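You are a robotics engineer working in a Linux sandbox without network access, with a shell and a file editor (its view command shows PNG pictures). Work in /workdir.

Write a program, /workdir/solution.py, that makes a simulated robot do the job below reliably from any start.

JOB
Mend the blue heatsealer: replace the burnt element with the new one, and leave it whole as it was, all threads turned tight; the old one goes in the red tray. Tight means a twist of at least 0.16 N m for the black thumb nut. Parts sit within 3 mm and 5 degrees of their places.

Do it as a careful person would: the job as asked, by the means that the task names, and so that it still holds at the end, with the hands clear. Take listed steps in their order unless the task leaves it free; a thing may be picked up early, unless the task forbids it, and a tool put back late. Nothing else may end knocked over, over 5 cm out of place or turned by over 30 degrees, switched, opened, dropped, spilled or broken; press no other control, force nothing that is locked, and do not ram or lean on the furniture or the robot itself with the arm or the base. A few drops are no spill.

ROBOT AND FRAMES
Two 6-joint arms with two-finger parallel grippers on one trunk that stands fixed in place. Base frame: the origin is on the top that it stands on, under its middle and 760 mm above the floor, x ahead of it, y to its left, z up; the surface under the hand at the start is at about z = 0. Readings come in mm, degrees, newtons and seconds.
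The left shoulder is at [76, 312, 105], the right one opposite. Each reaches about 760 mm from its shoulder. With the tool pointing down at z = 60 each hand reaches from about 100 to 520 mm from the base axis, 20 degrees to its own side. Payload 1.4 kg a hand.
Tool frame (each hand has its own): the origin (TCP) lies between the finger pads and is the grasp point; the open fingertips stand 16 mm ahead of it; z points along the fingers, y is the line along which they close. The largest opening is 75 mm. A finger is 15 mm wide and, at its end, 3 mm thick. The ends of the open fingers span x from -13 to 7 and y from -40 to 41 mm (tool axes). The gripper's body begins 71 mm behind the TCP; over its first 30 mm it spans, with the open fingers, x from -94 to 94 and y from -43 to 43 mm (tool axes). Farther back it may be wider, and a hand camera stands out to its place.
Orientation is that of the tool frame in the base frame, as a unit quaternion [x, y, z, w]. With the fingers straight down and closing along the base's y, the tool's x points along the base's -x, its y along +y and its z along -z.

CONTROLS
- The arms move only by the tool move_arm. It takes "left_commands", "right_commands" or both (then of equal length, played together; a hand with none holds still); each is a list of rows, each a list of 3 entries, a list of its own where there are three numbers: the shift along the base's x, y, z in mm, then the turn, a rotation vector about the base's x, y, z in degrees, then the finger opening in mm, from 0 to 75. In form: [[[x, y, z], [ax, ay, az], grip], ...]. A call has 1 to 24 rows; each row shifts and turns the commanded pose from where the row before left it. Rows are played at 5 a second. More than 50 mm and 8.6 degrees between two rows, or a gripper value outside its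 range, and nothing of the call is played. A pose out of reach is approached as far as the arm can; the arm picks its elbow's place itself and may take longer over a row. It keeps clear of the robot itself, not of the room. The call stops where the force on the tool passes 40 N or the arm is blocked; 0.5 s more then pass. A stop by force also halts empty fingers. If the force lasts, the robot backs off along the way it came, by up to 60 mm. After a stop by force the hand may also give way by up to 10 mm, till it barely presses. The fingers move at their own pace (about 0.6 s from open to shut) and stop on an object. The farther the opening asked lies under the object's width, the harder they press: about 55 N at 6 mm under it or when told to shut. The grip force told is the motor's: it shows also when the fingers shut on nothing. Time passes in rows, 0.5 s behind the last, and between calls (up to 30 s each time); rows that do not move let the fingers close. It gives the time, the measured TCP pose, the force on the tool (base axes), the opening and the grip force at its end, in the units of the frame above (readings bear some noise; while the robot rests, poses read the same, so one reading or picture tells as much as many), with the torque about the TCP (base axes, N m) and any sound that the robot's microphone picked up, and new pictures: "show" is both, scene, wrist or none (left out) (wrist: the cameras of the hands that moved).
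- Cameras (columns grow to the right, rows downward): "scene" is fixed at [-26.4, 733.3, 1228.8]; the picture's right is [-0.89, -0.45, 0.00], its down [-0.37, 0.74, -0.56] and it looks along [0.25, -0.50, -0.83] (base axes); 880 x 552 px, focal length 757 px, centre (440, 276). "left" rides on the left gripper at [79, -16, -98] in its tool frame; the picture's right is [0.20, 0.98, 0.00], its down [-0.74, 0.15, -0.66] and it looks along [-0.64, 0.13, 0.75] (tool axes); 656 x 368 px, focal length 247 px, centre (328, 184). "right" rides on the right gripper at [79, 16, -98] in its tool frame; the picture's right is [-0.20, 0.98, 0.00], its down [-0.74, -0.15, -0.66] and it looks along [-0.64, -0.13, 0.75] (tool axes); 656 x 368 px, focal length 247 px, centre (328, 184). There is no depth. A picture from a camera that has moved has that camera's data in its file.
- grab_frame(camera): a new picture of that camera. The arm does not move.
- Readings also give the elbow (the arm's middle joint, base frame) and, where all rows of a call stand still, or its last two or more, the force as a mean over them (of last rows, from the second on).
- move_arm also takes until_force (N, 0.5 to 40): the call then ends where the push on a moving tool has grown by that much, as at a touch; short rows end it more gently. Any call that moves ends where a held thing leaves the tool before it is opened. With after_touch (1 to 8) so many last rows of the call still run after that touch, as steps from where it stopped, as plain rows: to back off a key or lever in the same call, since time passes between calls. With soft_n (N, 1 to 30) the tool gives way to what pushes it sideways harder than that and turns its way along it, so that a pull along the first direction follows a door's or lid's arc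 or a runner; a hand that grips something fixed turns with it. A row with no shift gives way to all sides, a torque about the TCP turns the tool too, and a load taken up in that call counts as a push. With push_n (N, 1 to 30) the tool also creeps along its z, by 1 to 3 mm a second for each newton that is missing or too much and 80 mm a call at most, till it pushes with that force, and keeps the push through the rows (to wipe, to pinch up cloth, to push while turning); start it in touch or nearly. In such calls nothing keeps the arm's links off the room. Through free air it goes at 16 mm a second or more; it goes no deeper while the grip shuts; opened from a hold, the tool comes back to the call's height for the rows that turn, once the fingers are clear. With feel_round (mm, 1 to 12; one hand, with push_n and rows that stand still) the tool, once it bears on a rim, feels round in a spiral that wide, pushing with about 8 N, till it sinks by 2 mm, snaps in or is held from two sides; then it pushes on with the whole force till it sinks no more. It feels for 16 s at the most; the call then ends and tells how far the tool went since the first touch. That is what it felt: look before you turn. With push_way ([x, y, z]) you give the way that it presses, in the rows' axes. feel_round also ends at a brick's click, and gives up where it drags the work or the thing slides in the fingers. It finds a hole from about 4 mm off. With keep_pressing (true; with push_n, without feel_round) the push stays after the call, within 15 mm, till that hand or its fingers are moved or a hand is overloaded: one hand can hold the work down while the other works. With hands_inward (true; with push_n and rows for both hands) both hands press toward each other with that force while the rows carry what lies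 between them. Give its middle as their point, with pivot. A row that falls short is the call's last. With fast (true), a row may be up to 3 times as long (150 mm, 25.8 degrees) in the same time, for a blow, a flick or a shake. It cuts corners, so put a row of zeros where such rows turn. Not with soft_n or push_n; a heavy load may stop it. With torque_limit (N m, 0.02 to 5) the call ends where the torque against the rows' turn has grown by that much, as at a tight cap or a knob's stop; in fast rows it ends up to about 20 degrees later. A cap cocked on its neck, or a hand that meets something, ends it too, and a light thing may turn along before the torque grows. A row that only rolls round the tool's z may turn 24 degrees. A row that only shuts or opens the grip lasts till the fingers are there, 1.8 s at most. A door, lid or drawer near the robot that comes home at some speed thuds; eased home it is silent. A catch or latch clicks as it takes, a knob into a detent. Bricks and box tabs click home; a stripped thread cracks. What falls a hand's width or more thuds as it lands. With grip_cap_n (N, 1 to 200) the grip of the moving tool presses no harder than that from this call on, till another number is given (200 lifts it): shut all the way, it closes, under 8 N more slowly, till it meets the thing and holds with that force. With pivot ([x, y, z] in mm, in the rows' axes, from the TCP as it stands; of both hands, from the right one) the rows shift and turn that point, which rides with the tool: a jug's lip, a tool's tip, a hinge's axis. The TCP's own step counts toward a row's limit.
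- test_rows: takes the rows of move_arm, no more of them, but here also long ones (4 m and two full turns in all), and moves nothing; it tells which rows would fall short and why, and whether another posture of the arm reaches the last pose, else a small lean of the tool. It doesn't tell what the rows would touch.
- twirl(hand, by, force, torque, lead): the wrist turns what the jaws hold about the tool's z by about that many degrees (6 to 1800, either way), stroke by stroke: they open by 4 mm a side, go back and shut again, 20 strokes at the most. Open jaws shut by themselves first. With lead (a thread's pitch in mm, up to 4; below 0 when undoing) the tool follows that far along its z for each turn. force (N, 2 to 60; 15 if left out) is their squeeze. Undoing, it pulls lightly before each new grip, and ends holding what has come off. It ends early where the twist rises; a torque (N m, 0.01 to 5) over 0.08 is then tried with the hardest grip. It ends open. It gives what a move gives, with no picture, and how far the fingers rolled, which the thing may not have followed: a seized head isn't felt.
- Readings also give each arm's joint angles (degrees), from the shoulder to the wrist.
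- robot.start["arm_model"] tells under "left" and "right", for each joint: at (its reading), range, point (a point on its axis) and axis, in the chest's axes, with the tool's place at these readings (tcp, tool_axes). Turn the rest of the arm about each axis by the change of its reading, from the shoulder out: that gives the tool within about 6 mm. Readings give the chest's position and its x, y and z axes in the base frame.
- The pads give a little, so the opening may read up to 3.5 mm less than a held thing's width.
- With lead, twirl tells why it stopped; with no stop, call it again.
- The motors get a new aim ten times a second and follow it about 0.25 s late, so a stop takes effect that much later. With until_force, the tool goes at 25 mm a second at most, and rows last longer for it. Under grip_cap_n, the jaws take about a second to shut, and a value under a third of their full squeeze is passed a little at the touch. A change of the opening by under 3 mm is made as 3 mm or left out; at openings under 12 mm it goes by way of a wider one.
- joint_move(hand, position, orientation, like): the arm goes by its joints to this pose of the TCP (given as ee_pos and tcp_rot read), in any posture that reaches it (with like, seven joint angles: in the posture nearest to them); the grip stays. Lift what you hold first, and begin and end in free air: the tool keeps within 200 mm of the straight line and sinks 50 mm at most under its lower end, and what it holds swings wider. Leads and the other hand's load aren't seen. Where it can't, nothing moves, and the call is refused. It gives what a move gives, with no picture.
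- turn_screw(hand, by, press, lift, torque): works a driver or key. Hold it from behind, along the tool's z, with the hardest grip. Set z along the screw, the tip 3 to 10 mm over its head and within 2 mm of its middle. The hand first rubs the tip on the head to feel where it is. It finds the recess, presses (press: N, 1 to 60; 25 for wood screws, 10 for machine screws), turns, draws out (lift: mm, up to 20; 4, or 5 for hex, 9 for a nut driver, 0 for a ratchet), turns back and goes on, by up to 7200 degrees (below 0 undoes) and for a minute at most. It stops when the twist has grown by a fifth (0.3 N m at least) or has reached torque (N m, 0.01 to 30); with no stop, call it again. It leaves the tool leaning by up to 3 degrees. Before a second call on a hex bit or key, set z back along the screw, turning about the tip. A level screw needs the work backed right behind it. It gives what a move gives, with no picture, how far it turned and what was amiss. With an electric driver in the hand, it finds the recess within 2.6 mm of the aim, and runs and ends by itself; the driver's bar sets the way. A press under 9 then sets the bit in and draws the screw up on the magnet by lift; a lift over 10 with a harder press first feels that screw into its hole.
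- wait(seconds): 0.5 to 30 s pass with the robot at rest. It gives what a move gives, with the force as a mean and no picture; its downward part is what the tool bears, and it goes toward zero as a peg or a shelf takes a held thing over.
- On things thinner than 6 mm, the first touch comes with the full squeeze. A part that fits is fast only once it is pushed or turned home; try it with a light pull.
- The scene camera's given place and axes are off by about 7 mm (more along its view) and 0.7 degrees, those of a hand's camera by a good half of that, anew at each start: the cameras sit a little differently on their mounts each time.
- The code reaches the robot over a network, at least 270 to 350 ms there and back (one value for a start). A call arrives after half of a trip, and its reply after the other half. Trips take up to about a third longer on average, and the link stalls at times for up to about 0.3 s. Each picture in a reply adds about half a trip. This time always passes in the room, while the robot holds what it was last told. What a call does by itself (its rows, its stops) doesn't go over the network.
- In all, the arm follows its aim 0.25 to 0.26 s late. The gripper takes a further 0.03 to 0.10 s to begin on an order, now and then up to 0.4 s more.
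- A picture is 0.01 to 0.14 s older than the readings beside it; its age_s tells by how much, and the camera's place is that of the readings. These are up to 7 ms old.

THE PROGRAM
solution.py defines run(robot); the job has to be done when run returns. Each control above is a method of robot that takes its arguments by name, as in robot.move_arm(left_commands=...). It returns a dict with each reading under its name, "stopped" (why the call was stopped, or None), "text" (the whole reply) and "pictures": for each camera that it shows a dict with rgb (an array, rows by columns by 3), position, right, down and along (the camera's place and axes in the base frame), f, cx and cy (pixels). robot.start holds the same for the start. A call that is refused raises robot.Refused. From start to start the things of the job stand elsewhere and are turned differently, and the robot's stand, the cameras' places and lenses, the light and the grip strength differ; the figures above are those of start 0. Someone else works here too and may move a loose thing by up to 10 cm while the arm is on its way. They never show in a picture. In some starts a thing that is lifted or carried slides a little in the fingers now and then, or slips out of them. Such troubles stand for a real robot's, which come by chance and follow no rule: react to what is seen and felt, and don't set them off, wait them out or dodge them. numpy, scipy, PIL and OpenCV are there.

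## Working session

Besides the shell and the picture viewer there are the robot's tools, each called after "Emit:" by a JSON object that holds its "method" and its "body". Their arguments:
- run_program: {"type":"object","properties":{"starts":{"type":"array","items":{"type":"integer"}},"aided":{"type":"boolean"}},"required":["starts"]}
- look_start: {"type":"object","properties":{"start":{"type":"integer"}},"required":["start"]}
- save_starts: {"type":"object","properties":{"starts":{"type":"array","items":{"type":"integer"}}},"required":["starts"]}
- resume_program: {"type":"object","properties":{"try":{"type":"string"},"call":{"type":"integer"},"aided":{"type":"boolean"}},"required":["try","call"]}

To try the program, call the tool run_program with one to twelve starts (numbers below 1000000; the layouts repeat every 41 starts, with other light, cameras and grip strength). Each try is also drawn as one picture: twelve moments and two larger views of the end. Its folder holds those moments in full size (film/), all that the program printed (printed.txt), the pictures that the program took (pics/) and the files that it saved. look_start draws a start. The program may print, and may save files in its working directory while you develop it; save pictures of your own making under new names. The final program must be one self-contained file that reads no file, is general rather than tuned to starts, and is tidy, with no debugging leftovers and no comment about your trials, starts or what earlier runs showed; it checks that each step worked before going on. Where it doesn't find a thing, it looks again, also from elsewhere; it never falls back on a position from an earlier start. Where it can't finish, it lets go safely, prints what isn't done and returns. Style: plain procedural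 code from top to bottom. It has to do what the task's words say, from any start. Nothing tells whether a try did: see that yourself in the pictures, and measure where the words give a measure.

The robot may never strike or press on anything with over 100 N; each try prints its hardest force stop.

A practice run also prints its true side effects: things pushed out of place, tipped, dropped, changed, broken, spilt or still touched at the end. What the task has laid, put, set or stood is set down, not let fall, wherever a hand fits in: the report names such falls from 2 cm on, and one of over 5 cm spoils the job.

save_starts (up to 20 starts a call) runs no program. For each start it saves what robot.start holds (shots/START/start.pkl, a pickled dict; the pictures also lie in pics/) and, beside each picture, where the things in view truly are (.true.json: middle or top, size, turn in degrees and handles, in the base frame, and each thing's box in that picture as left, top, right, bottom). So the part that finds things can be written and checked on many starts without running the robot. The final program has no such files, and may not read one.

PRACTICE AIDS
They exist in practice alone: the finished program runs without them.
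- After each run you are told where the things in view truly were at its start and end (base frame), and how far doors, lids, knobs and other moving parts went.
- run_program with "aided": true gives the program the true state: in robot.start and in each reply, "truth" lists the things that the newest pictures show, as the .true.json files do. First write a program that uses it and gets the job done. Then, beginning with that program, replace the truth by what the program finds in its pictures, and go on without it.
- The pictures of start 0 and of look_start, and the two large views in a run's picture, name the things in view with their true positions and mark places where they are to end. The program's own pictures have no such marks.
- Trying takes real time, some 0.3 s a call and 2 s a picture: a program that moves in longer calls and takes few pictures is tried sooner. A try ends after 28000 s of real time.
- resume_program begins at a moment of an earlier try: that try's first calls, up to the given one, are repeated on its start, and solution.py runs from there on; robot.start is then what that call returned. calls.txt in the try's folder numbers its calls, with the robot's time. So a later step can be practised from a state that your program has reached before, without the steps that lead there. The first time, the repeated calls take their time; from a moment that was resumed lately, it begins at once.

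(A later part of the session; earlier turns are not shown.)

```bash
cd /workdir && cat src/c_vision.py src/c_z_search.py
```

```text
# ---------------------------------------------------------------- edge matching

GAMMA = 2.2


def project(view, points):
    local = (points - view["pose"][:3, 3]) @ view["pose"][:3, :3]
    return local[..., :2] / np.maximum(local[..., 2:], 1.0) * view["f"] + view["centre"]


def softness(rgb):
    """The variance of the camera's blur, from how much some more blur flattens the strongest edges."""
    grey = rgb.astype(np.float32).mean(2)
    sharp, soft = [np.hypot(*np.gradient(image)) for image in (grey, cv2.GaussianBlur(grey, (0, 0), 1.5))]
    edges = (soft >= np.percentile(soft, 96)) & (sharp >= 0.9 * cv2.dilate(sharp, np.ones((3, 3))))
    return 1.5 ** 2 / max(float(np.median(sharp[edges] / (soft[edges] + 1e-6))) ** 2 - 1, 1.7)


def make_view(picture, camera_pose):
    """A picture with its blur evened out in linear light, and its shadows lifted."""
    rgb = picture["rgb"]
    fine, coarse = [cv2.GaussianBlur((rgb.astype(np.float32) + 8) ** GAMMA, (0, 0), size) for size in (0.6, 1.2)]
    light = np.maximum(fine + 2 * max(softness(rgb) - 0.36, 0) * (fine - coarse), fine / 3)
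    return {"rgb": rgb, "image": 16 * light ** (0.5 / GAMMA), "pose": camera_pose, "f": picture["f"],
            "centre": np.array([picture["cx"], picture["cy"]]) - 0.5,
            "mask": np.zeros(rgb.shape[:2], bool), "maps": {}}


def edge_maps(view, blur):
    """Edge strength in eight directions, spread by blur pixels."""
    maps = view["maps"]
    if not maps:
        image = cv2.GaussianBlur(view["image"], (0, 0), 0.8)
        gx, gy = cv2.Sobel(image, -1, 1, 0) / 8, cv2.Sobel(image, -1, 0, 1) / 8
        xx, xy, yy = (gx * gx).sum(2), (gx * gy).sum(2), (gy * gy).sum(2)
        strength, angle = (xx + yy) / (xx + yy + 36) * ~view["mask"], 0.5 * np.arctan2(2 * xy, xx - yy)
        maps[0] = [(strength * np.cos(angle - k * np.pi / 8) ** 8).astype(np.float32) for k in range(8)]
    if blur not in maps:
        maps[blur] = np.stack([cv2.GaussianBlur(m, (0, 0), blur) for m in maps[0]]) * np.sqrt(1 + blur ** 2 / 2)
    return maps[blur]


def outline(edges, T, eye):
    """The points and tangents of the edges of a shape at pose T, and which of them face the eye."""
    points, radius = apply(T, edges[:, :3]), edges[:, 12]
    tangents, n1, n2 = [edges[:, i:i + 3] @ T[:3, :3].T for i in (3, 6, 9)]
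    sight = unit(eye - points)
    side = unit(np.cross(tangents, sight))
    side *= np.sign((side * (n1 + n2)).sum(1))[:, None]
    points = points + radius[:, None] * unit(side + sight * (radius / np.linalg.norm(eye - points, axis=1))[:, None])
    a, b = (n1 * unit(eye - points)).sum(1), (n2 * unit(eye - points)).sum(1)
    return points, tangents, np.where(radius > 0, a * b < 0, np.maximum(a, b) > 0.2)


def hidden(points, eye, items):
    behind = np.zeros(len(points), bool)
    for form, T in items:
        start = apply(inv(T), eye)
        ray = apply(inv(T), points) - start + 1e-9
        length = np.linalg.norm(ray, axis=1)
        for kind, low, high in form["solids"]:
            a, b = (low - start) / ray, (high - start) / ray
            enter, leave = np.minimum(a, b).max(1), np.maximum(a, b).min(1)
            if kind == "cylinder":
                off, square = start[:2] - (low + high)[:2] / 2, (ray[:, :2] ** 2).sum(1)
                middle = -ray[:, :2] @ off / square
                half = np.sqrt(np.maximum(middle ** 2 - (off @ off - (high[0] - low[0]) ** 2 / 4) / square, 0))
                enter, leave = np.maximum(enter, middle - half), np.minimum(leave, middle + half)
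            behind |= (np.minimum(leave, 1) - np.maximum(enter, 0)) * length > 0.5
    return behind


def in_picture(view, points):
    u = project(view, points)
    height, width = view["mask"].shape
    inside = (u > 3).all(-1) & (u < (width - 4, height - 4)).all(-1)
    inside &= (points - view["pose"][:3, 3]) @ view["pose"][:3, 2] > 15
    inside[inside] = ~view["mask"][u[inside][:, 1].astype(int), u[inside][:, 0].astype(int)]
    return inside


def fair_shares(slants):
    """Weights by which the few edges across a long thing count as much as the many along it."""
    lengthwise = np.abs(slants) > 0.95
    shares = 1 / np.maximum(np.where(lengthwise, lengthwise.sum(), (~lengthwise).sum()), 20)
    return shares / shares.sum()


def visible_edges(view, items, others=()):
    """Points of the items' edges that the view should show, their normals in the picture and their weights."""
    eye = view["pose"][:3, 3]
    points, tangents, seen = map(np.concatenate, zip(*[outline(form["edges"], T, eye) for form, T in items]))
    seen &= in_picture(view, points)
    seen[seen] = ~hidden(points[seen], eye, list(items) + list(others))
    apart = np.unique(project(view, points[seen]) // 2 @ (1, 1000), return_index=True)[1]
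    points, tangents = points[seen][apart], tangents[seen][apart]
    along = unit(project(view, points + 0.1 * tangents) - project(view, points))
    return points, np.c_[along[:, 1], -along[:, 0]], fair_shares(tangents @ items[0][1][:3, 0])


def pixel_rates(view, points, centre):
    """How the points move in the picture under a twist about centre."""
    R = view["pose"][:3, :3]
    local = (points - view["pose"][:3, 3]) @ R
    rates = np.zeros((len(points), 2, 3))
    rates[:, 0, 0] = rates[:, 1, 1] = 1 / local[:, 2]
    rates[:, :, 2] = -local[:, :2] / local[:, 2:] ** 2
    rates = view["f"] * rates @ R.T
    return np.concatenate([rates, np.radians(np.cross((points - centre)[:, None], rates))], 2)


def rough_twist(view, points, normals, shares, centre, spread, rng):
    """Random search, from blurred to sharp, for the twist that lays the edges on the picture's."""
    way = np.round(np.arctan2(normals[:, 1], normals[:, 0]) * 8 / np.pi).astype(int) % 8
    u, rates = project(view, points).astype(np.float32), pixel_rates(view, points, centre).astype(np.float32)
    height, width = view["mask"].shape
    reach = np.sqrt(((rates * spread) ** 2).sum((1, 2)).mean())
    stiffness = np.einsum("nij,nik->jk", rates, rates) / len(points)
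    trials = np.r_[np.zeros((1, 6)), rng.normal(size=(3000, 6)) * spread]
    for blur in np.repeat([b for b in (8, 5, 3, 2, 1.2, 0.8) if b <= max(reach / 3, 0.8)], 2):
        at = u + 0.5 + np.einsum("nij,mj->mni", rates, trials.astype(np.float32), optimize=True)
        x, y = np.clip(at[..., 0], 0, width - 1).astype(int), np.clip(at[..., 1], 0, height - 1).astype(int)
        score = edge_maps(view, blur)[way, y, x] @ (shares / shares.sum()) - 0.004 * ((trials / spread) ** 2).sum(1)
        best = trials[np.argsort(-score)[:60]]
        scatter = np.linalg.inv(stiffness / (blur / 2) ** 2 + np.diag(1 / (0.4 * spread) ** 2))
        trials = np.r_[best, np.repeat(best, 24, 0) + rng.multivariate_normal(np.zeros(6), scatter, 60 * 24)]
    return best[0]


def profiles(image, u, normals, reach):
    """Differences across the edge, in linear light, at half-pixel steps along each normal."""
    steps = np.arange(-reach - 1, reach + 1.01, 0.5)
    along, total = np.c_[-normals[:, 1], normals[:, 0]], 0
    for k in (-1, 0, 1):
        at = (u[:, None] + steps[:, None] * normals[:, None] + k * along[:, None]).astype(np.float32)
        total = total + cv2.remap(image, at[..., 0], at[..., 1], cv2.INTER_LINEAR, borderMode=cv2.BORDER_REPLICATE)
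    mean = total.mean(1, keepdims=True)
    light = (total / mean) ** (2 * GAMMA) * mean / (6 * GAMMA)
    return light[:, 2:] - light[:, :-2], steps[2:-2]


def nearest_peaks(slopes, steps):
    """Offset and weight of the strong, near peak in each profile."""
    a, b, c = slopes[:, :-2], slopes[:, 1:-1], slopes[:, 2:]
    peak = (b >= a) & (b > c) & (b > 4)
    pick = np.arange(len(b)), (peak * np.sqrt(np.abs(b)) * np.exp(-1.4 * (steps / steps[-1]) ** 2)).argmax(1)
    a, b, c = a[pick], b[pick], c[pick]
    offsets = steps[pick[1]] + 0.25 * np.clip((a - c) / np.minimum(a - 2 * b + c, -1e-6), -1, 1)
    return offsets, peak[pick] * b * b / (b * b + 100)


def robust_step(rates, offsets, weights, x, spread, reach):
    step = np.zeros(len(x))
    for _ in range(4):
        weighted = rates.T * weights / (1 + ((offsets - rates @ step) / (0.22 * reach)) ** 2) ** 2
        information = weighted @ rates + np.diag(1 / spread ** 2)
        step = np.linalg.solve(information, weighted @ offsets - x / spread ** 2)
    matched = (np.abs(offsets - rates @ step) < 1) & (weights > 0.2)
    return step, np.linalg.inv(information), matched


def fit(view, items, centre, spread, others=(), tries=1):
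    """Move the items as one body, by about spread at most, so that their edges match the view.

    Gives the move, its twist and covariance, and the share and count of the edge points matched.
    """
    spread, rng = np.array(spread, float), np.random.default_rng(0)
    best = {"move": np.eye(4), "twist": np.zeros(6), "cov": np.diag(spread ** 2), "share": 0.0, "count": 0, "score": -9}
    for attempt in range(tries + 1):
        x = np.zeros(6)
        for stage in ("wide", "narrow")[:2 * (attempt > 0)] + (4, 3, 3, 2, 2, 2):
            points, normals, shares = visible_edges(view, [(form, twist(x, centre) @ T) for form, T in items], others)
            if len(points) < 12:
                break
            if isinstance(stage, str):
                some = rng.permutation(len(points))[:300]
                x = x + rough_twist(view, points[some], normals[some], shares[some], centre + x[:3],
                                    spread if stage == "wide" else spread / 3, rng)
                continue
            slopes, steps = profiles(view["image"], project(view, points), normals, stage)
            offsets, weights = nearest_peaks(np.linalg.norm(slopes, axis=2), steps)
            rates = np.einsum("ni,nij->nj", normals, pixel_rates(view, points, centre + x[:3]))
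            step, cov, matched = robust_step(rates, offsets, weights, x, spread, stage)
            x = x + step
        else:
            score = (matched * np.sqrt(weights)) @ shares - 0.003 * ((x / spread) ** 2).sum()
            if score > best["score"]:
                best = {"move": twist(x, centre), "twist": x, "cov": cov, "share": matched @ shares,
                        "count": int(matched.sum()), "score": score}
    return best


def mount_pose(hand, error):
    T = MOUNT @ twist(error, ORIGIN)
    return T if hand == "right" else np.diag([1.0, -1, 1, 1]) @ T @ np.diag([-1.0, 1, 1, 1])


def finger_mask(hand, view, mount, opening):
    half = opening / 2
    parts = (np.r_[FINGERS[0], [[-60, 0, -66], [6, -26, -72]]] - EY * half, np.r_[FINGERS[1], [[-60, 0, -66]]] + EY * half,
             np.array([[-50, -70, -62], [-50, 70, -62], [20, 70, -95], [20, -70, -95]]),
             np.array([[-10, -27, -62], [-10, 45, -62], [10, 45, -80], [10, -27, -80]]) - EY * half)
    mask = np.zeros(view["mask"].shape, np.uint8)
    for corners in parts:
        u = project(dict(view, pose=mount), corners * (1, 1 if hand == "right" else -1, 1))
        cv2.fillPoly(mask, [np.round(u).astype(np.int32)], 1)
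    return cv2.dilate(mask, np.ones((7, 7), np.uint8)) > 0


def fit_mount(hand, picture, opening):
    """Find how the camera sits on the hand from the outline of the dark fingers."""
    view = make_view(picture, MOUNT)
    light = view["image"].max(2)
    light = light if hand == "right" else light[:, ::-1].copy()
    rows = np.concatenate([line(a, b, EZ, EZ, step=2) for finger, s in zip(FINGERS, (-1, 1))
                           for a, b in zip(finger[:-1] + s * EY * opening / 2, finger[1:] + s * EY * opening / 2)])
    rows = rows[project(view, rows[:, :3])[:, 1] < 295]
    spread, error = np.array([2.3, 2.3, 4.6, 0.25, 0.25, 0.25]), np.zeros(6)

    def pixels(x, shift=0.0):
        return project(dict(view, pose=mount_pose("right", x)), rows[:, :3] + shift * rows[:, 3:6])

    for reach in (30, 24, 16, 10, 6, 4, 3, 2, 2):
        u = pixels(error)
        normals = unit(pixels(error, 0.1) - u)[:, ::-1] * (1, -1)
        offsets, weights = nearest_peaks(*profiles(light, u, normals, reach))
        rates = np.stack([((pixels(error + 0.01 * e) - u) * normals).sum(1) / 0.01 for e in np.eye(6)], 1)
        step, _, matched = robust_step(rates, offsets, weights, error, 2 * spread, reach * (1 + (reach > 5)))
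        error = error + step
    return mount_pose(hand, error), matched.mean()

def fit_part(view, name, T, spread, others=(), centre=ORIGIN, tries=1):
    """Match a part near pose T; spread and centre are in its own axes."""
    local = dict(view, pose=inv(T) @ view["pose"])
    found = fit(local, [(SHAPES[name], np.eye(4))], np.array(centre, float), spread,
                [(form, inv(T) @ at) for form, at in others], tries)
    return dict(found, pose=T @ found["move"])


# ---------------------------------------------------------------- searching a picture

def tint_maps(view):
    """How well each pixel has each tint, from -1 to 1, and 0 where the picture tells nothing."""
    maps = view["maps"]
    if "tints" not in maps:
        colour = cv2.GaussianBlur(view["rgb"].astype(np.float32) + 10, (0, 0), 0.7)
        colour /= np.median((colour / colour.mean(2, keepdims=True))[::4, ::4].reshape(-1, 3), 0)
        r, g, b = colour.transpose(2, 0, 1)
        light = colour.mean(2) / np.median(colour.mean(2)[:len(r) * 3 // 5])
        cold = (b - r) / np.maximum(r, b)
        tints = {"blue": (cold - 0.17) / 0.12, "red": np.minimum((r - g) / r - 0.33, 0.2 - (g - b) / r) / 0.08,
                 "warm": np.minimum(-cold - 0.2, (g - b) / r - 0.1) / 0.08, "plain": (0.2 - np.abs(cold)) / 0.08,
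                 "black": np.maximum(0.85 - light, 0) / 0.3, "dark": (0.85 - light) / 0.2,
                 "pale": np.minimum((light - 0.85) / 0.2, (0.2 - np.abs(cold)) / 0.08)}
        maps["tints"] = {tint: np.clip(value, -1, 1) * usable_pixels(view) for tint, value in tints.items()}
    return maps["tints"]


def usable_pixels(view):
    return np.pad(~view["mask"][2:-2, 2:-2], 2)


def pixels_of(view, local):
    height, width = view["mask"].shape
    u = local[..., :2] / np.maximum(local[..., 2:], 1) * view["f"] + view["centre"] + 0.5
    return np.clip(u[..., 1], 0, height - 1).astype(int), np.clip(u[..., 0], 0, width - 1).astype(int)


def tint_scores(view, form, guesses):
    seen_from = inv(view["pose"]) @ guesses
    turn, place = seen_from[:, :3, :3].transpose(0, 2, 1), seen_from[:, None, :3, 3]
    return np.mean([tint_maps(view)[tint][pixels_of(view, points @ turn + place)].mean(1)
                    for tint, points in form["marks"].items()], 0)


def edge_scores(view, edges, guesses, blur):
    seen_from = (inv(view["pose"]) @ guesses).astype(np.float32)
    turn, place = seen_from[:, :3, :3].transpose(0, 2, 1), seen_from[:, None, :3, 3]
    rounded = edges[:, :3] + edges[:, 12:] * unit(edges[:, 6:9] + edges[:, 9:12])
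    points, tangents, n1, n2 = [v.astype(np.float32) @ turn for v in (rounded, edges[:, 3:6], edges[:, 6:9], edges[:, 9:12])]
    points += place
    a, b = (n1 * points).sum(2), (n2 * points).sum(2)
    facing = np.where(edges[:, 12] > 0, a * b < 0, np.minimum(a, b) < 0)
    along = tangents[..., :2] * points[..., 2:] - points[..., :2] * tangents[..., 2:]
    way = np.round(np.arctan2(-along[..., 0], along[..., 1]) * 8 / np.pi).astype(int) % 8
    rows, columns = pixels_of(view, points)
    strength = (np.minimum(edge_maps(view, blur)[way, rows, columns], 0.7) - 0.2) * usable_pixels(view)[rows, columns]
    return (strength * facing).sum(1) / np.maximum(facing.sum(1), 1)


def search(view, form, guesses, slack):
    """The few poses that suit the picture best, climbing from the guesses; slack is a twist's size."""
    if len(guesses) < 200:
        return []
    rng = np.random.default_rng(0)
    edges = form["edges"][~hidden(form["edges"][:, :3] + 0.6 * EZ, 2000 * EZ, form.get("covers", ()))]
    shares = fair_shares(edges[:, 3])
    edges = edges[rng.choice(len(edges), min(len(edges), 110), replace=False, p=shares)]
    grain = np.median(np.linalg.norm(guesses[:, :3, 3] - view["pose"][:3, 3], axis=1)) / view["f"]
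    coarse = min((form["high"] - form["low"])[:2].mean() / grain / 6, 6)

    def scores(poses, blur):
        return edge_scores(view, edges, poses, blur) + 0.15 * tint_scores(view, form, poses)

    blurs = [blur for blur in (5, 3, 2, 1.2) if blur <= max(coarse, 1.2)]
    best = guesses[np.argsort(-scores(guesses, blurs[0]))[:160]]
    for blur in np.repeat(blurs, 3):
        steps = rng.normal(size=(len(best), 16, 6)) * slack * blur * grain * rng.random((len(best), 16, 1))
        steps[:, 0] = 0
        moves = np.tile(np.eye(4), (len(best), 16, 1, 1))
        moves[..., :3, 3] = steps[..., :3]
        moves[..., :3, :3] = Rotation.from_rotvec(steps[..., 3:].reshape(-1, 3), degrees=True).as_matrix().reshape(-1, 16, 3, 3)
        trials = best[:, None] @ moves
        score = scores(trials.reshape(-1, 4, 4), blur).reshape(-1, 16)
        best = trials[np.arange(len(best)), score.argmax(1)][np.argsort(-score.max(1))]
    few = []
    for T in best:
        if len(few) < 6 and all(np.linalg.norm(gap(T, other) * (1, 1, 1, 0.3, 0.3, 0.3)) > 12 for other in few):
            few.append(T)
    return few


def scatter(view, near, reach, heights, yaws=(0, 360)):
    """Level poses at the given heights, spread over the part of a disc that the view shows."""
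    rng = np.random.default_rng(0)
    radius, angle = reach * np.sqrt(rng.random(200000)), rng.uniform(0, 2 * np.pi, 200000)
    places = np.c_[near[0] + radius * np.cos(angle), near[1] + radius * np.sin(angle), rng.choice(heights, 200000)]
    places = places[in_picture(dict(view, mask=view["mask"] & False), places)][:40000]
    guesses = np.tile(np.eye(4), (len(places), 1, 1))
    guesses[:, :3, :3] = Rotation.from_rotvec(np.outer(rng.uniform(*yaws, len(places)), EZ), degrees=True).as_matrix()
    guesses[:, :3, 3] = places
    return guesses
```

```bash
cd /workdir && cat src/d_arm.py src/e_plan.py
```

```text
# ---------------------------------------------------------------- arms
# A hand's joints are kept as its readings give them. The true tool pose is the read one plus an
# error that is learnt from the pictures as a Gaussian process over the joints.

JOINTS = [0, 1, 3, 4, 5, 6]
FRICTION_LAG = np.array([0.28, 0.72, 0.62, 0.35, 0.32, 0.42])
JOINT_PLAY, JOINT_ERROR, FOOT_ERROR = 0.15, 2.0, np.array([10, 10, 10, 1.2, 1.2, 1.2])
POSTURE = np.array([25.0, 25, 80, 70, 90, 0])
world = {}


def chain(arm, q):
    """The read tool pose at joints q, its rates by the joints, and a point on each joint's axis."""
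    T, axes, points = pose(arm["chest"]), [], []
    for axis, point, turn in zip(arm["axes"], arm["points"], q - arm["zero"]):
        axes.append(T[:3, :3] @ axis)
        points.append(apply(T, point))
        T = T @ twist(np.r_[ORIGIN, axis * turn], point)
    T, axes, points = T @ arm["tool"], np.array(axes), np.array(points)
    return T, np.c_[np.radians(np.cross(axes, T[:3, 3] - points)), axes].T, points


def solve(arm, T, q):
    """Joints for a read pose, regardless of their limits; None where the arm is too short."""
    for _ in range(30):
        at, rates, _ = chain(arm, q)
        miss = gap(T, at)
        if np.abs(miss).max() < 0.005:
            return q
        step = np.linalg.solve(rates.T @ rates + 1e-4 * np.eye(6), rates.T @ miss)
        q = q + step * min(1.0, 25 / np.abs(step).max())
    return None


def error_terms(arm, q, play):
    T, rates, _ = chain(arm, q)
    lever = np.radians(np.cross(np.eye(3), T[:3, 3] - arm["foot"])).T
    foot = np.block([[np.eye(3), lever], [np.zeros((3, 3)), np.eye(3)]]) * FOOT_ERROR
    tool = np.kron(np.diag([0.7, 0.3]), T[:3, :3])
    basis = np.c_[JOINT_ERROR * rates, foot, tool, 0.015 * rates * (q - POSTURE), 0.1 * rates * play]
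    return {"q": q, "pose": T, "rates": rates, "basis": basis, "travel": arm["travel"] + np.abs(q - arm["q"])}


def error_kernel(a, b):
    joint = (0.12 ** 2 * np.exp(-((a["q"] - b["q"]) ** 2).sum() / 1800)
             + 0.08 ** 2 * np.exp(-np.abs(a["travel"] - b["travel"])))
    return a["basis"] @ b["basis"].T + (a["rates"] * joint) @ b["rates"].T


def arm_error(arm, q):
    terms = error_terms(arm, q, np.clip(arm["play"] + (q - arm["q"]) / JOINT_PLAY, -1, 1))
    return sum((error_kernel(terms, seen) @ seen["weight"] for seen in arm["seen"]), np.zeros(6)), terms


def true_pose(arm, q=None):
    error, terms = arm_error(arm, arm["q"] if q is None else q)
    return twist(error, terms["pose"][:3, 3]) @ terms["pose"]


def learn(arm, T, cov):
    """Take in that the tool truly is at pose T now."""
    new = error_terms(arm, arm["q"], arm["play"])
    new.update(error=gap(T, new["pose"]), noise=cov + np.diag([0.1] * 3 + [0.05] * 3) ** 2)
    seen = arm["seen"] = arm["seen"][:8] + arm["seen"][8:][-40:] + [new]
    K = np.block([[error_kernel(a, b) + (a["noise"] if a is b else 0) for b in seen] for a in seen])
    arm["inverse"] = np.linalg.inv(K)
    for one, weight in zip(seen, (arm["inverse"] @ np.concatenate([s["error"] for s in seen])).reshape(-1, 6)):
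        one["weight"] = weight


def doubt(arm):
    """Standard deviations of the tool's true pose."""
    terms = error_terms(arm, arm["q"], arm["play"])
    known = np.hstack([np.zeros((6, 0))] + [error_kernel(terms, seen) for seen in arm["seen"]])
    return np.sqrt(np.diag(error_kernel(terms, terms) - known @ arm["inverse"] @ known.T))


def bearing(arm, point):
    return np.degrees(np.arctan2(point[1] - arm["foot"][1], point[0] - arm["foot"][0]))


def joints_for(arm, T, margin=1.5, rounds=3):
    """Joint readings at which the tool truly is at pose T; None if that is out of reach."""
    way = bearing(arm, T[:3, 3])
    q = solve(arm, T, np.r_[way, POSTURE[1:5], wrap(way + 180 - yaw_of(T))])
    for _ in range(rounds):
        if q is None:
            return None
        error = arm_error(arm, q)[0]
        q = solve(arm, pose(T[:3, 3] - error[:3], rot(-error[3:]) @ T[:3, :3]), q)
    if q is None or (q < arm["range"][:, 0] + margin).any() or (q > arm["range"][:, 1] - margin).any():
        return None
    return q


def take_readings(reply):
    for arm in world["arms"].values():
        hand = arm["hand"]
        T = pose(reply[hand + "_ee_pos"], Rotation.from_quat(reply[hand + "_tcp_rot"]).as_matrix())
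        q = solve(arm, T, np.array(reply[hand + "_joint angles"])[JOINTS])
        step = q - arm.get("q", q)
        arm.update(q=q, opening=reply[hand + "_opening"], force=np.array(reply[hand + "_contact_force"]),
                   torque=np.array(reply[hand + "_torque"]), squeeze=reply[hand + "_grip_force"],
                   play=np.clip(arm["play"] + step / JOINT_PLAY, -1, 1), travel=arm["travel"] + np.abs(step))


def set_up(robot):
    world.clear()
    world.update(robot=robot, arms={}, poses={}, near={}, fallen=set(), jammed=set(), refuted=[], fixtures=[], turns={},
                 busy=None, fitted=["burnt element", "cover", "frame", "end nut", "hinge nut"])
    for hand in ("left", "right"):
        model, chest = robot.start["arm_model"][hand], np.array(robot.start["chest position"])
        axes, points = unit(np.array(model["axis"])[JOINTS]), np.array(model["point"])[JOINTS]
        tool = pose(model["tcp"], Rotation.from_matrix(np.array(model["tool_axes"]).T).as_matrix())
        world["arms"][hand] = {
            "hand": hand, "chest": chest, "axes": axes, "points": points, "tool": tool, "foot": chest + points[0],
            "zero": np.array(model["at"])[JOINTS], "range": np.array(model["range"])[JOINTS], "seen": [],
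            "play": np.zeros(6), "travel": np.zeros(6), "sag": np.zeros(6), "mount": mount_pose(hand, np.zeros(6)),
            "inverse": np.zeros((0, 0)), "barred": [], "grip": 75.0, "held": None, "hold": None}
    take_readings(robot.start)
    for arm in world["arms"].values():
        aim_here(arm)


def aim_here(arm):
    arm.update(command=arm["q"], aim=chain(arm, arm["q"])[0])


def send(arm, commands, grip=None, **options):
    """Play one row for each set of joint commands."""
    commands = np.clip(commands, arm["range"][:, 0] + 0.6, arm["range"][:, 1] - 0.6)
    grip = float(arm["grip"] if grip is None else grip)
    for first in range(0, len(commands), 24):
        rows, aim = [], arm["aim"]
        for command in commands[first:first + 24]:
            step = gap(chain(arm, command)[0], aim).round(1)
            aim = twist(step, aim[:3, 3]) @ aim
            rows.append([step[:3].tolist(), step[3:].tolist(), grip])
        reply = world["robot"].move_arm(**{arm["hand"] + "_commands": rows}, **options)
        take_readings(reply)
        arm.update(command=command, aim=aim, grip=grip)
        short = "out of reach" in reply["text"]
        if reply["stopped"] or short:
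            aim_here(arm)
        check_hold(arm, reply["stopped"] or "")
        if short and np.abs(command - arm["q"]).max() > 6:
            arm["barred"].append(commands[-1])
            raise Trouble("the %s hand fell short" % arm["hand"])
        if reply["stopped"]:
            break
    return reply


def check_hold(arm, stop):
    name = arm["held"]
    if name:
        note(name, true_pose(arm) @ arm["hold"])
        if "left the tool" in stop or arm["opening"] < GRIPS[name][0] - 5:
            arm["held"] = None
            world["fallen"].add(name)
            forget(name)
            raise Trouble("the %s slipped out of the fingers" % name)


def lead(arm, stops, last, pace, turn):
    """Commands from last through the joint stops, leading by what friction holds each joint back."""
    commands, lag = [], last - stops[0]
    for start, stop in zip(stops, stops[1:]):
        way = stop - start
        lag = np.where(np.abs(way) > 0.1, arm["sag"] + np.sign(way) * FRICTION_LAG * np.minimum(0.5 + np.abs(way), 0.9), lag)
        move = chain(arm, (start + stop) / 2)[1] @ (stop + lag - last)
        count = int(1 + max(np.linalg.norm(move[:3]) / pace, np.linalg.norm(move[3:]) / turn))
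        commands += list(np.linspace(last, stop + lag, count + 1)[1:])
        last = commands[-1]
    return commands


def drive(arm, stops, pace=35.0, free=True, **options):
    """Go through the joint stops. A move through free air also shows how far the joints sag."""
    stops = [arm["q"], *stops]
    reply = send(arm, lead(arm, stops, arm["command"], pace, min(7.0, pace / 3)), **options)
    if reply["stopped"]:
        arm["barred"].append(stops[-1])
        raise Trouble("the %s arm was stopped on its way" % arm["hand"])
    if free:
        moved = np.abs(stops[-1] - stops[-2]) > 1
        arm["sag"] = np.clip(arm["sag"] + 0.25 * moved * np.clip(stops[-1] - arm["q"], -1, 1), -1.5, 1.5)
    return reply


def hand_pose(place, heading, pitch=0.0):
    """Fingers down, the camera looking toward heading; pitch leans the fingers toward heading."""
    return pose(place, rot(EZ * heading) @ rot(-EY * pitch) @ np.diag([-1.0, 1, -1]))


def reach(arm, T, margin=1.5):
    q = joints_for(arm, T, margin)
    if q is None:
        raise Trouble("the %s hand cannot reach where it has to" % arm["hand"])
    return q


def go(arm, *poses, **options):
    return drive(arm, [reach(arm, T) for T in poses], **options)


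def rise(arm, height):
    """Lift the hand, which leans a little if the wrist comes to its stop."""
    drive(arm, [reach(arm, raised(true_pose(arm), height), -20)], pace=12, free=False)


def settle(arm, T, within=0.5, height=1.0, points=ORIGIN[None], rounds=25):
    """Creep to pose T until the given points of the tool are within so many mm of their places."""
    for _ in range(rounds):
        miss = apply(true_pose(arm), points) - apply(T, points)
        if np.linalg.norm(miss[:, :2], axis=1).max() < within and np.abs(miss[:, 2]).max() < height:
            return True
        way, lag = reach(arm, T) - arm["q"], arm["command"] - arm["q"] - arm["sag"]
        slack = (np.abs(way) > 0.06) & (lag * np.sign(way) < 0.6 * FRICTION_LAG)
        lag = np.where(slack, 0.6 * FRICTION_LAG * np.sign(way), np.clip(lag, -2 * FRICTION_LAG, 2 * FRICTION_LAG))
        send(arm, [arm["q"] + arm["sag"] + lag + 0.7 * np.clip(way, -2, 2)])
    return False


def set_grip(arm, opening):
    return send(arm, [arm["command"]], opening)


def snapshot(arm):
    return send(arm, [arm["command"]], show="wrist")["pictures"][arm["hand"]]


def look(arm):
    view = make_view(snapshot(arm), true_pose(arm) @ arm["mount"])
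    view["mask"] = finger_mask(arm["hand"], view, arm["mount"], arm["opening"])
    return view


# ---------------------------------------------------------------- keeping clear

RAISED_ARM = pose((169.6, 0, 72), rot(-EY * 58))
SEALER_BULK = [(np.eye(4), solid) for solid in (
    box(164, 40, 0, DECK, 31.5), box(20, 31, 0, 102, 174), box(11, 6, 19, 42, -78, 46), box(2, 2, 0, 72, PIN_X),
    box(2, 2, 0, 72, -PIN_X), box(3, 3, 0, 78, STUD_X), box(3, 3, 0, 78, -STUD_X))]
SEALER_BULK += [(RAISED_ARM, solid) for solid in (
    box(151, 19, -12, 12, 151), box(93, 6, 0, 23, 179), box(45, 26, -31, -12, 272))]
LEAFLET = pose((0, -85, 0), rot(EX * 30)), box(280, 100, 0, 320, 20, -100)
ROBOT_BULK = [box(125, 60, 0, 1500, -65)] + [solid for s in (-1, 1) for solid in (
    box(62, 62, 0, 150, 70, s * 300), box(50, 100, 0, 40, 60, s * 300))]
FINGER_BALLS = 20


def room_at(points, skip=()):
    """The distance from each point to the nearest known thing, but for those named in skip."""
    poses = world["poses"]
    bulk = [(np.eye(4), solid) for solid in ROBOT_BULK] + [(T, solid) for name, T, solid in world["fixtures"] if name not in skip]
    for name in all_but(*skip):
        form = SHAPES[name]
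        if name == "sealer":
            bulk += [(poses[name] @ T, solid) for T, solid in SEALER_BULK + [LEAFLET] * ("leaflet" not in skip)]
        else:
            bulk += [(poses[name], solid) for solid in (form["solids"] if name == "tray" else [("box", form["low"], form["high"])])]
    room = points[..., 2] + 1000 * ("table" in skip)
    rows = points.reshape(-1, 3).T.astype(np.float32)
    for T, (_, low, high) in bulk:
        T = inv(T @ pose((low + high) / 2)).astype(np.float32)
        beyond = np.abs(T[:3, :3] @ rows + T[:3, 3:]) - np.float32((high - low) / 2)[:, None]
        distance = np.sqrt((np.maximum(beyond, 0) ** 2).sum(0)) + np.minimum(beyond.max(0), 0)
        room = np.minimum(room, distance.reshape(room.shape))
    return room


def hand_balls(hand, opening):
    """Balls (x, y, z, radius) in the tool frame that cover the gripper and its camera."""
    half = opening / 2
    balls = [(x, s * (half + y), z, r) for s in (-1, 1) for x, y, z, r in
             ((0, 2, 9, 7), (-1, 2, -9, 9), (-16, 1, -12, 9), (-2, 5, -28, 11), (-25, 3, -29, 12), (-2, 11, -45, 12),
              (-36, 7, -46, 16), (-5, 12, -62, 16), (-42, 12, -64, 17), (-78, 12, -66, 16))]
    balls += [(x, y, -85, 17) for x in (-80, -44, -8) for y in (-29, 0, 29)]
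    balls += [(-44, 0, z, 31) for z in (-115, -145, -175)] + [(25, 8, -100, 10), (55, 13, -103, 10), (86, 17, -106, 19)]
    return np.array(balls, float) * (1, 1 if hand == "right" else -1, 1, 1)


def arm_balls(arm, Q, opening):
    """Centres and radii of balls that cover the arm from its fingers back, for each row of joints in Q."""
    weights = sum((seen["basis"][:, :12].T @ seen["weight"] for seen in arm["seen"]), np.zeros(12))
    T, links = twist(weights[6:] * FOOT_ERROR, arm["foot"]) @ pose(arm["chest"]), []
    for axis, point, turns in zip(arm["axes"], arm["points"], (Q + JOINT_ERROR * weights[:6] - arm["zero"]).T):
        step = np.tile(np.eye(4), (len(Q), 1, 1))
        step[:, :3, :3] = Rotation.from_rotvec(np.outer(turns, axis), degrees=True).as_matrix()
        step[:, :3, 3] = point - step[:, :3, :3] @ point
        T = T @ step
        links.append(T)
    _, shoulder, elbow, wrist, motor, roll = arm["points"]
    bend = elbow + 60 * rot(-76 * arm["axes"][2]) @ unit(wrist - elbow)
    outward = arm["axes"][4] * np.sign((motor - roll) @ arm["axes"][4])
    hand = hand_balls(arm["hand"], opening)
    covers = ((5, apply(arm["tool"], hand[:, :3]), hand[:, 3]),
              (3, [motor, motor + 35 * outward], [34, 34]),
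              (2, np.linspace(bend, wrist, 8), [42] + [33] * 6 + [42]),
              (1, np.linspace(shoulder, elbow, 4)[2:], [36, 50]))
    centres = [np.einsum("mij,nj->mni", links[link][:, :3], np.c_[points, np.ones(len(points))]) for link, points, _ in covers]
    return np.concatenate(centres, 1).astype(np.float32), np.concatenate([radii for _, _, radii in covers])


def clearances(arm, Q, opening=None, skip=()):
    """For each row of joints, the room between each ball of the arm and the nearest obstacle."""
    centres, radii = arm_balls(arm, Q, opening or arm["opening"])
    other = world["arms"]["left" if arm["hand"] == "right" else "right"]
    far, sizes = arm_balls(other, other["q"][None], other["opening"])
    room = (cdist(centres.reshape(-1, 3), far[0]) - sizes).min(1).reshape(len(Q), -1)
    return np.minimum(room, room_at(centres, [arm["held"], *skip])) - radii


def usable(arm, tools, opening, skip=(), least=(-2, 6)):
    """Whether the hand can take these poses, with the least room at its fingers and elsewhere."""
    stops = []
    for T in tools:
        stops.append(joints_for(arm, T, 3))
        if stops[-1] is None or any(np.abs(stops[-1] - q).max() < 4 for q in arm["barred"]):
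            return False
    room = clearances(arm, np.array(stops), opening, skip)
    return room[:, :FINGER_BALLS].min() > least[0] and room[:, FINGER_BALLS:].min() > least[1]


def path_costs(arm, knots, count):
    """Cost and least room of paths through joint knots: short and roomy is cheap."""
    share = (np.arange(count)[:, None] + 0.5) / count
    ways = np.diff(knots, axis=1)
    room = clearances(arm, (knots[:, :-1, None] + ways[:, :, None] * share).reshape(-1, 6))
    room = room.reshape(*ways.shape[:2], count, -1)
    lengths = np.linalg.norm(ways * (6, 6, 5, 3, 3, 2), axis=2)
    crowding = np.exp(-np.maximum(room, -30) / 7).sum(3).mean(2)
    return (lengths * (1 + 15 * crowding) + 0.002 * lengths ** 2).sum(1), room.min((1, 2, 3))


def plan(arm, goal):
    """Joint stops that lead to the goal with room to spare."""
    straight = np.linspace(arm["q"], goal, 5)
    ends = clearances(arm, straight[[0, -1]]).min()
    if path_costs(arm, straight[None], 16)[1][0] >= min(ends - 1, 30):
        return [goal]
    rng, found = np.random.default_rng(0), []
    for attempt in range(6):
        best = straight[None]
        for scatter in np.geomspace(18 + 4 * attempt, 1.5, 12):
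            knots = best[rng.integers(len(best), size=100)]
            shifts = rng.normal(size=(100, 3, 6)) * 0.6 + rng.normal(size=(100, 1, 6)) * 0.8
            knots[:, 1:-1] += scatter * shifts * (1, 1, 1, 1, 0.5, 2) * (rng.random((100, 1, 6)) < 0.6)
            knots[:, 1:-1] = np.clip(knots[:, 1:-1], arm["range"][:, 0] + 3, arm["range"][:, 1] - 3)
            knots[:, 1:-1, 4] = np.clip(knots[:, 1:-1, 4], 50, 130)
            knots = np.r_[best, knots]
            best = knots[np.argsort(path_costs(arm, knots, 7)[0])[:6]]
        cost, room = path_costs(arm, best[:1], 40)
        if room[0] >= min(ends - 2, 12):
            found.append((cost[0], best[0]))
            if len(found) == 2 or room[0] >= min(ends - 1, 25):
                break
    if not found:
        raise Trouble("the %s arm finds no free way" % arm["hand"])
    return list(min(found, key=lambda one: one[0])[1][1:])


def travel(arm, T, **options):
    drive(arm, plan(arm, reach(arm, T)), **options)


def level_way(arm, start, goal, detour):
    """The length and the poses, all at height zero, of a way for the held part."""
    ends = []
    for T in (start, goal):
        tool = T @ inv(arm["hold"])
        heading = wrap(yaw_of(tool) + 180 - bearing(arm, tool[:3, 3])) + bearing(arm, tool[:3, 3])
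        ends.append(np.r_[T[:2, 3], heading, rotvec(hand_pose(ORIGIN, heading)[:3, :3].T @ tool[:3, :3])])
    way, track = ends[1] - ends[0], []
    length = np.linalg.norm(way[:2]) + np.linalg.norm(detour) + 1.5 * np.linalg.norm(way[2:])
    for share in np.linspace(0, 1, int(length / 11) + 3):
        x, y, heading, *lean = ends[0] + share * way
        place = np.r_[(x, y) + np.sin(np.pi * share) * detour, 0]
        track.append(hand_pose(place, heading) @ pose(ORIGIN, rot(lean) @ arm["hold"][:3, :3]))
    return length, np.array(track)


def low_way(arm, start, goal, detour):
    """Cost and poses of a way for the held part that runs as low as the things under it allow."""
    name, (length, track) = arm["held"], level_way(arm, start, goal, detour)
    hand, skin = hand_balls(arm["hand"], arm["opening"]), SHAPES[name]["skin"]
    points, radii = np.r_[skin, apply(inv(arm["hold"]), hand[:, :3])], np.r_[np.zeros(len(skin)), hand[:, 3]]
    heights = np.arange(0, 141, 4.0)
    spots = points @ track[:, :3, :3].transpose(0, 2, 1) + track[:, None, :3, 3]
    room = (room_at(spots[:, None] + heights[:, None, None] * EZ, [name]) - radii).min(2)
    room[0, heights < start[2, 3]] = room[-1, heights < goal[2, 3]] = -99
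    lifts = np.pad((room >= np.minimum(11, room.max(1) - 0.5)[:, None]).argmax(1), 1, "edge")
    lifts = np.max([lifts[:-2], lifts[1:-1], lifts[2:]], 0)
    tight = np.maximum(11 - room[np.arange(len(lifts)), lifts], 0)
    cost = length + 0.15 * heights[lifts].sum() + 10 * (tight ** 2).sum() + 5000 * (tight.max() > 8)
    return cost, [raised(T, height) for T, height in zip(track, heights[lifts])]


def carry(arm, goal):
    """Carry the held part to a little above the goal."""
    start, grip = true_pose(arm) @ arm["hold"], inv(arm["hold"])
    detours = [np.zeros(2)] + [size * rot(EZ * angle)[:2, 0] for size in (45, 100) for angle in range(0, 360, 60)]
    for cost, way in sorted((low_way(arm, start, goal, detour) for detour in detours), key=lambda one: one[0]):
        stops = [joints_for(arm, T @ grip) for T in way]
        stops = [q for q in stops[:2] if q is not None] + stops[2:]
        if cost < 5000 and all(q is not None for q in stops) and clearances(arm, np.array(stops)).min() > 2:
            return drive(arm, stops, pace=16)
    raise Trouble("there is no free way for the %s" % arm["held"])
```

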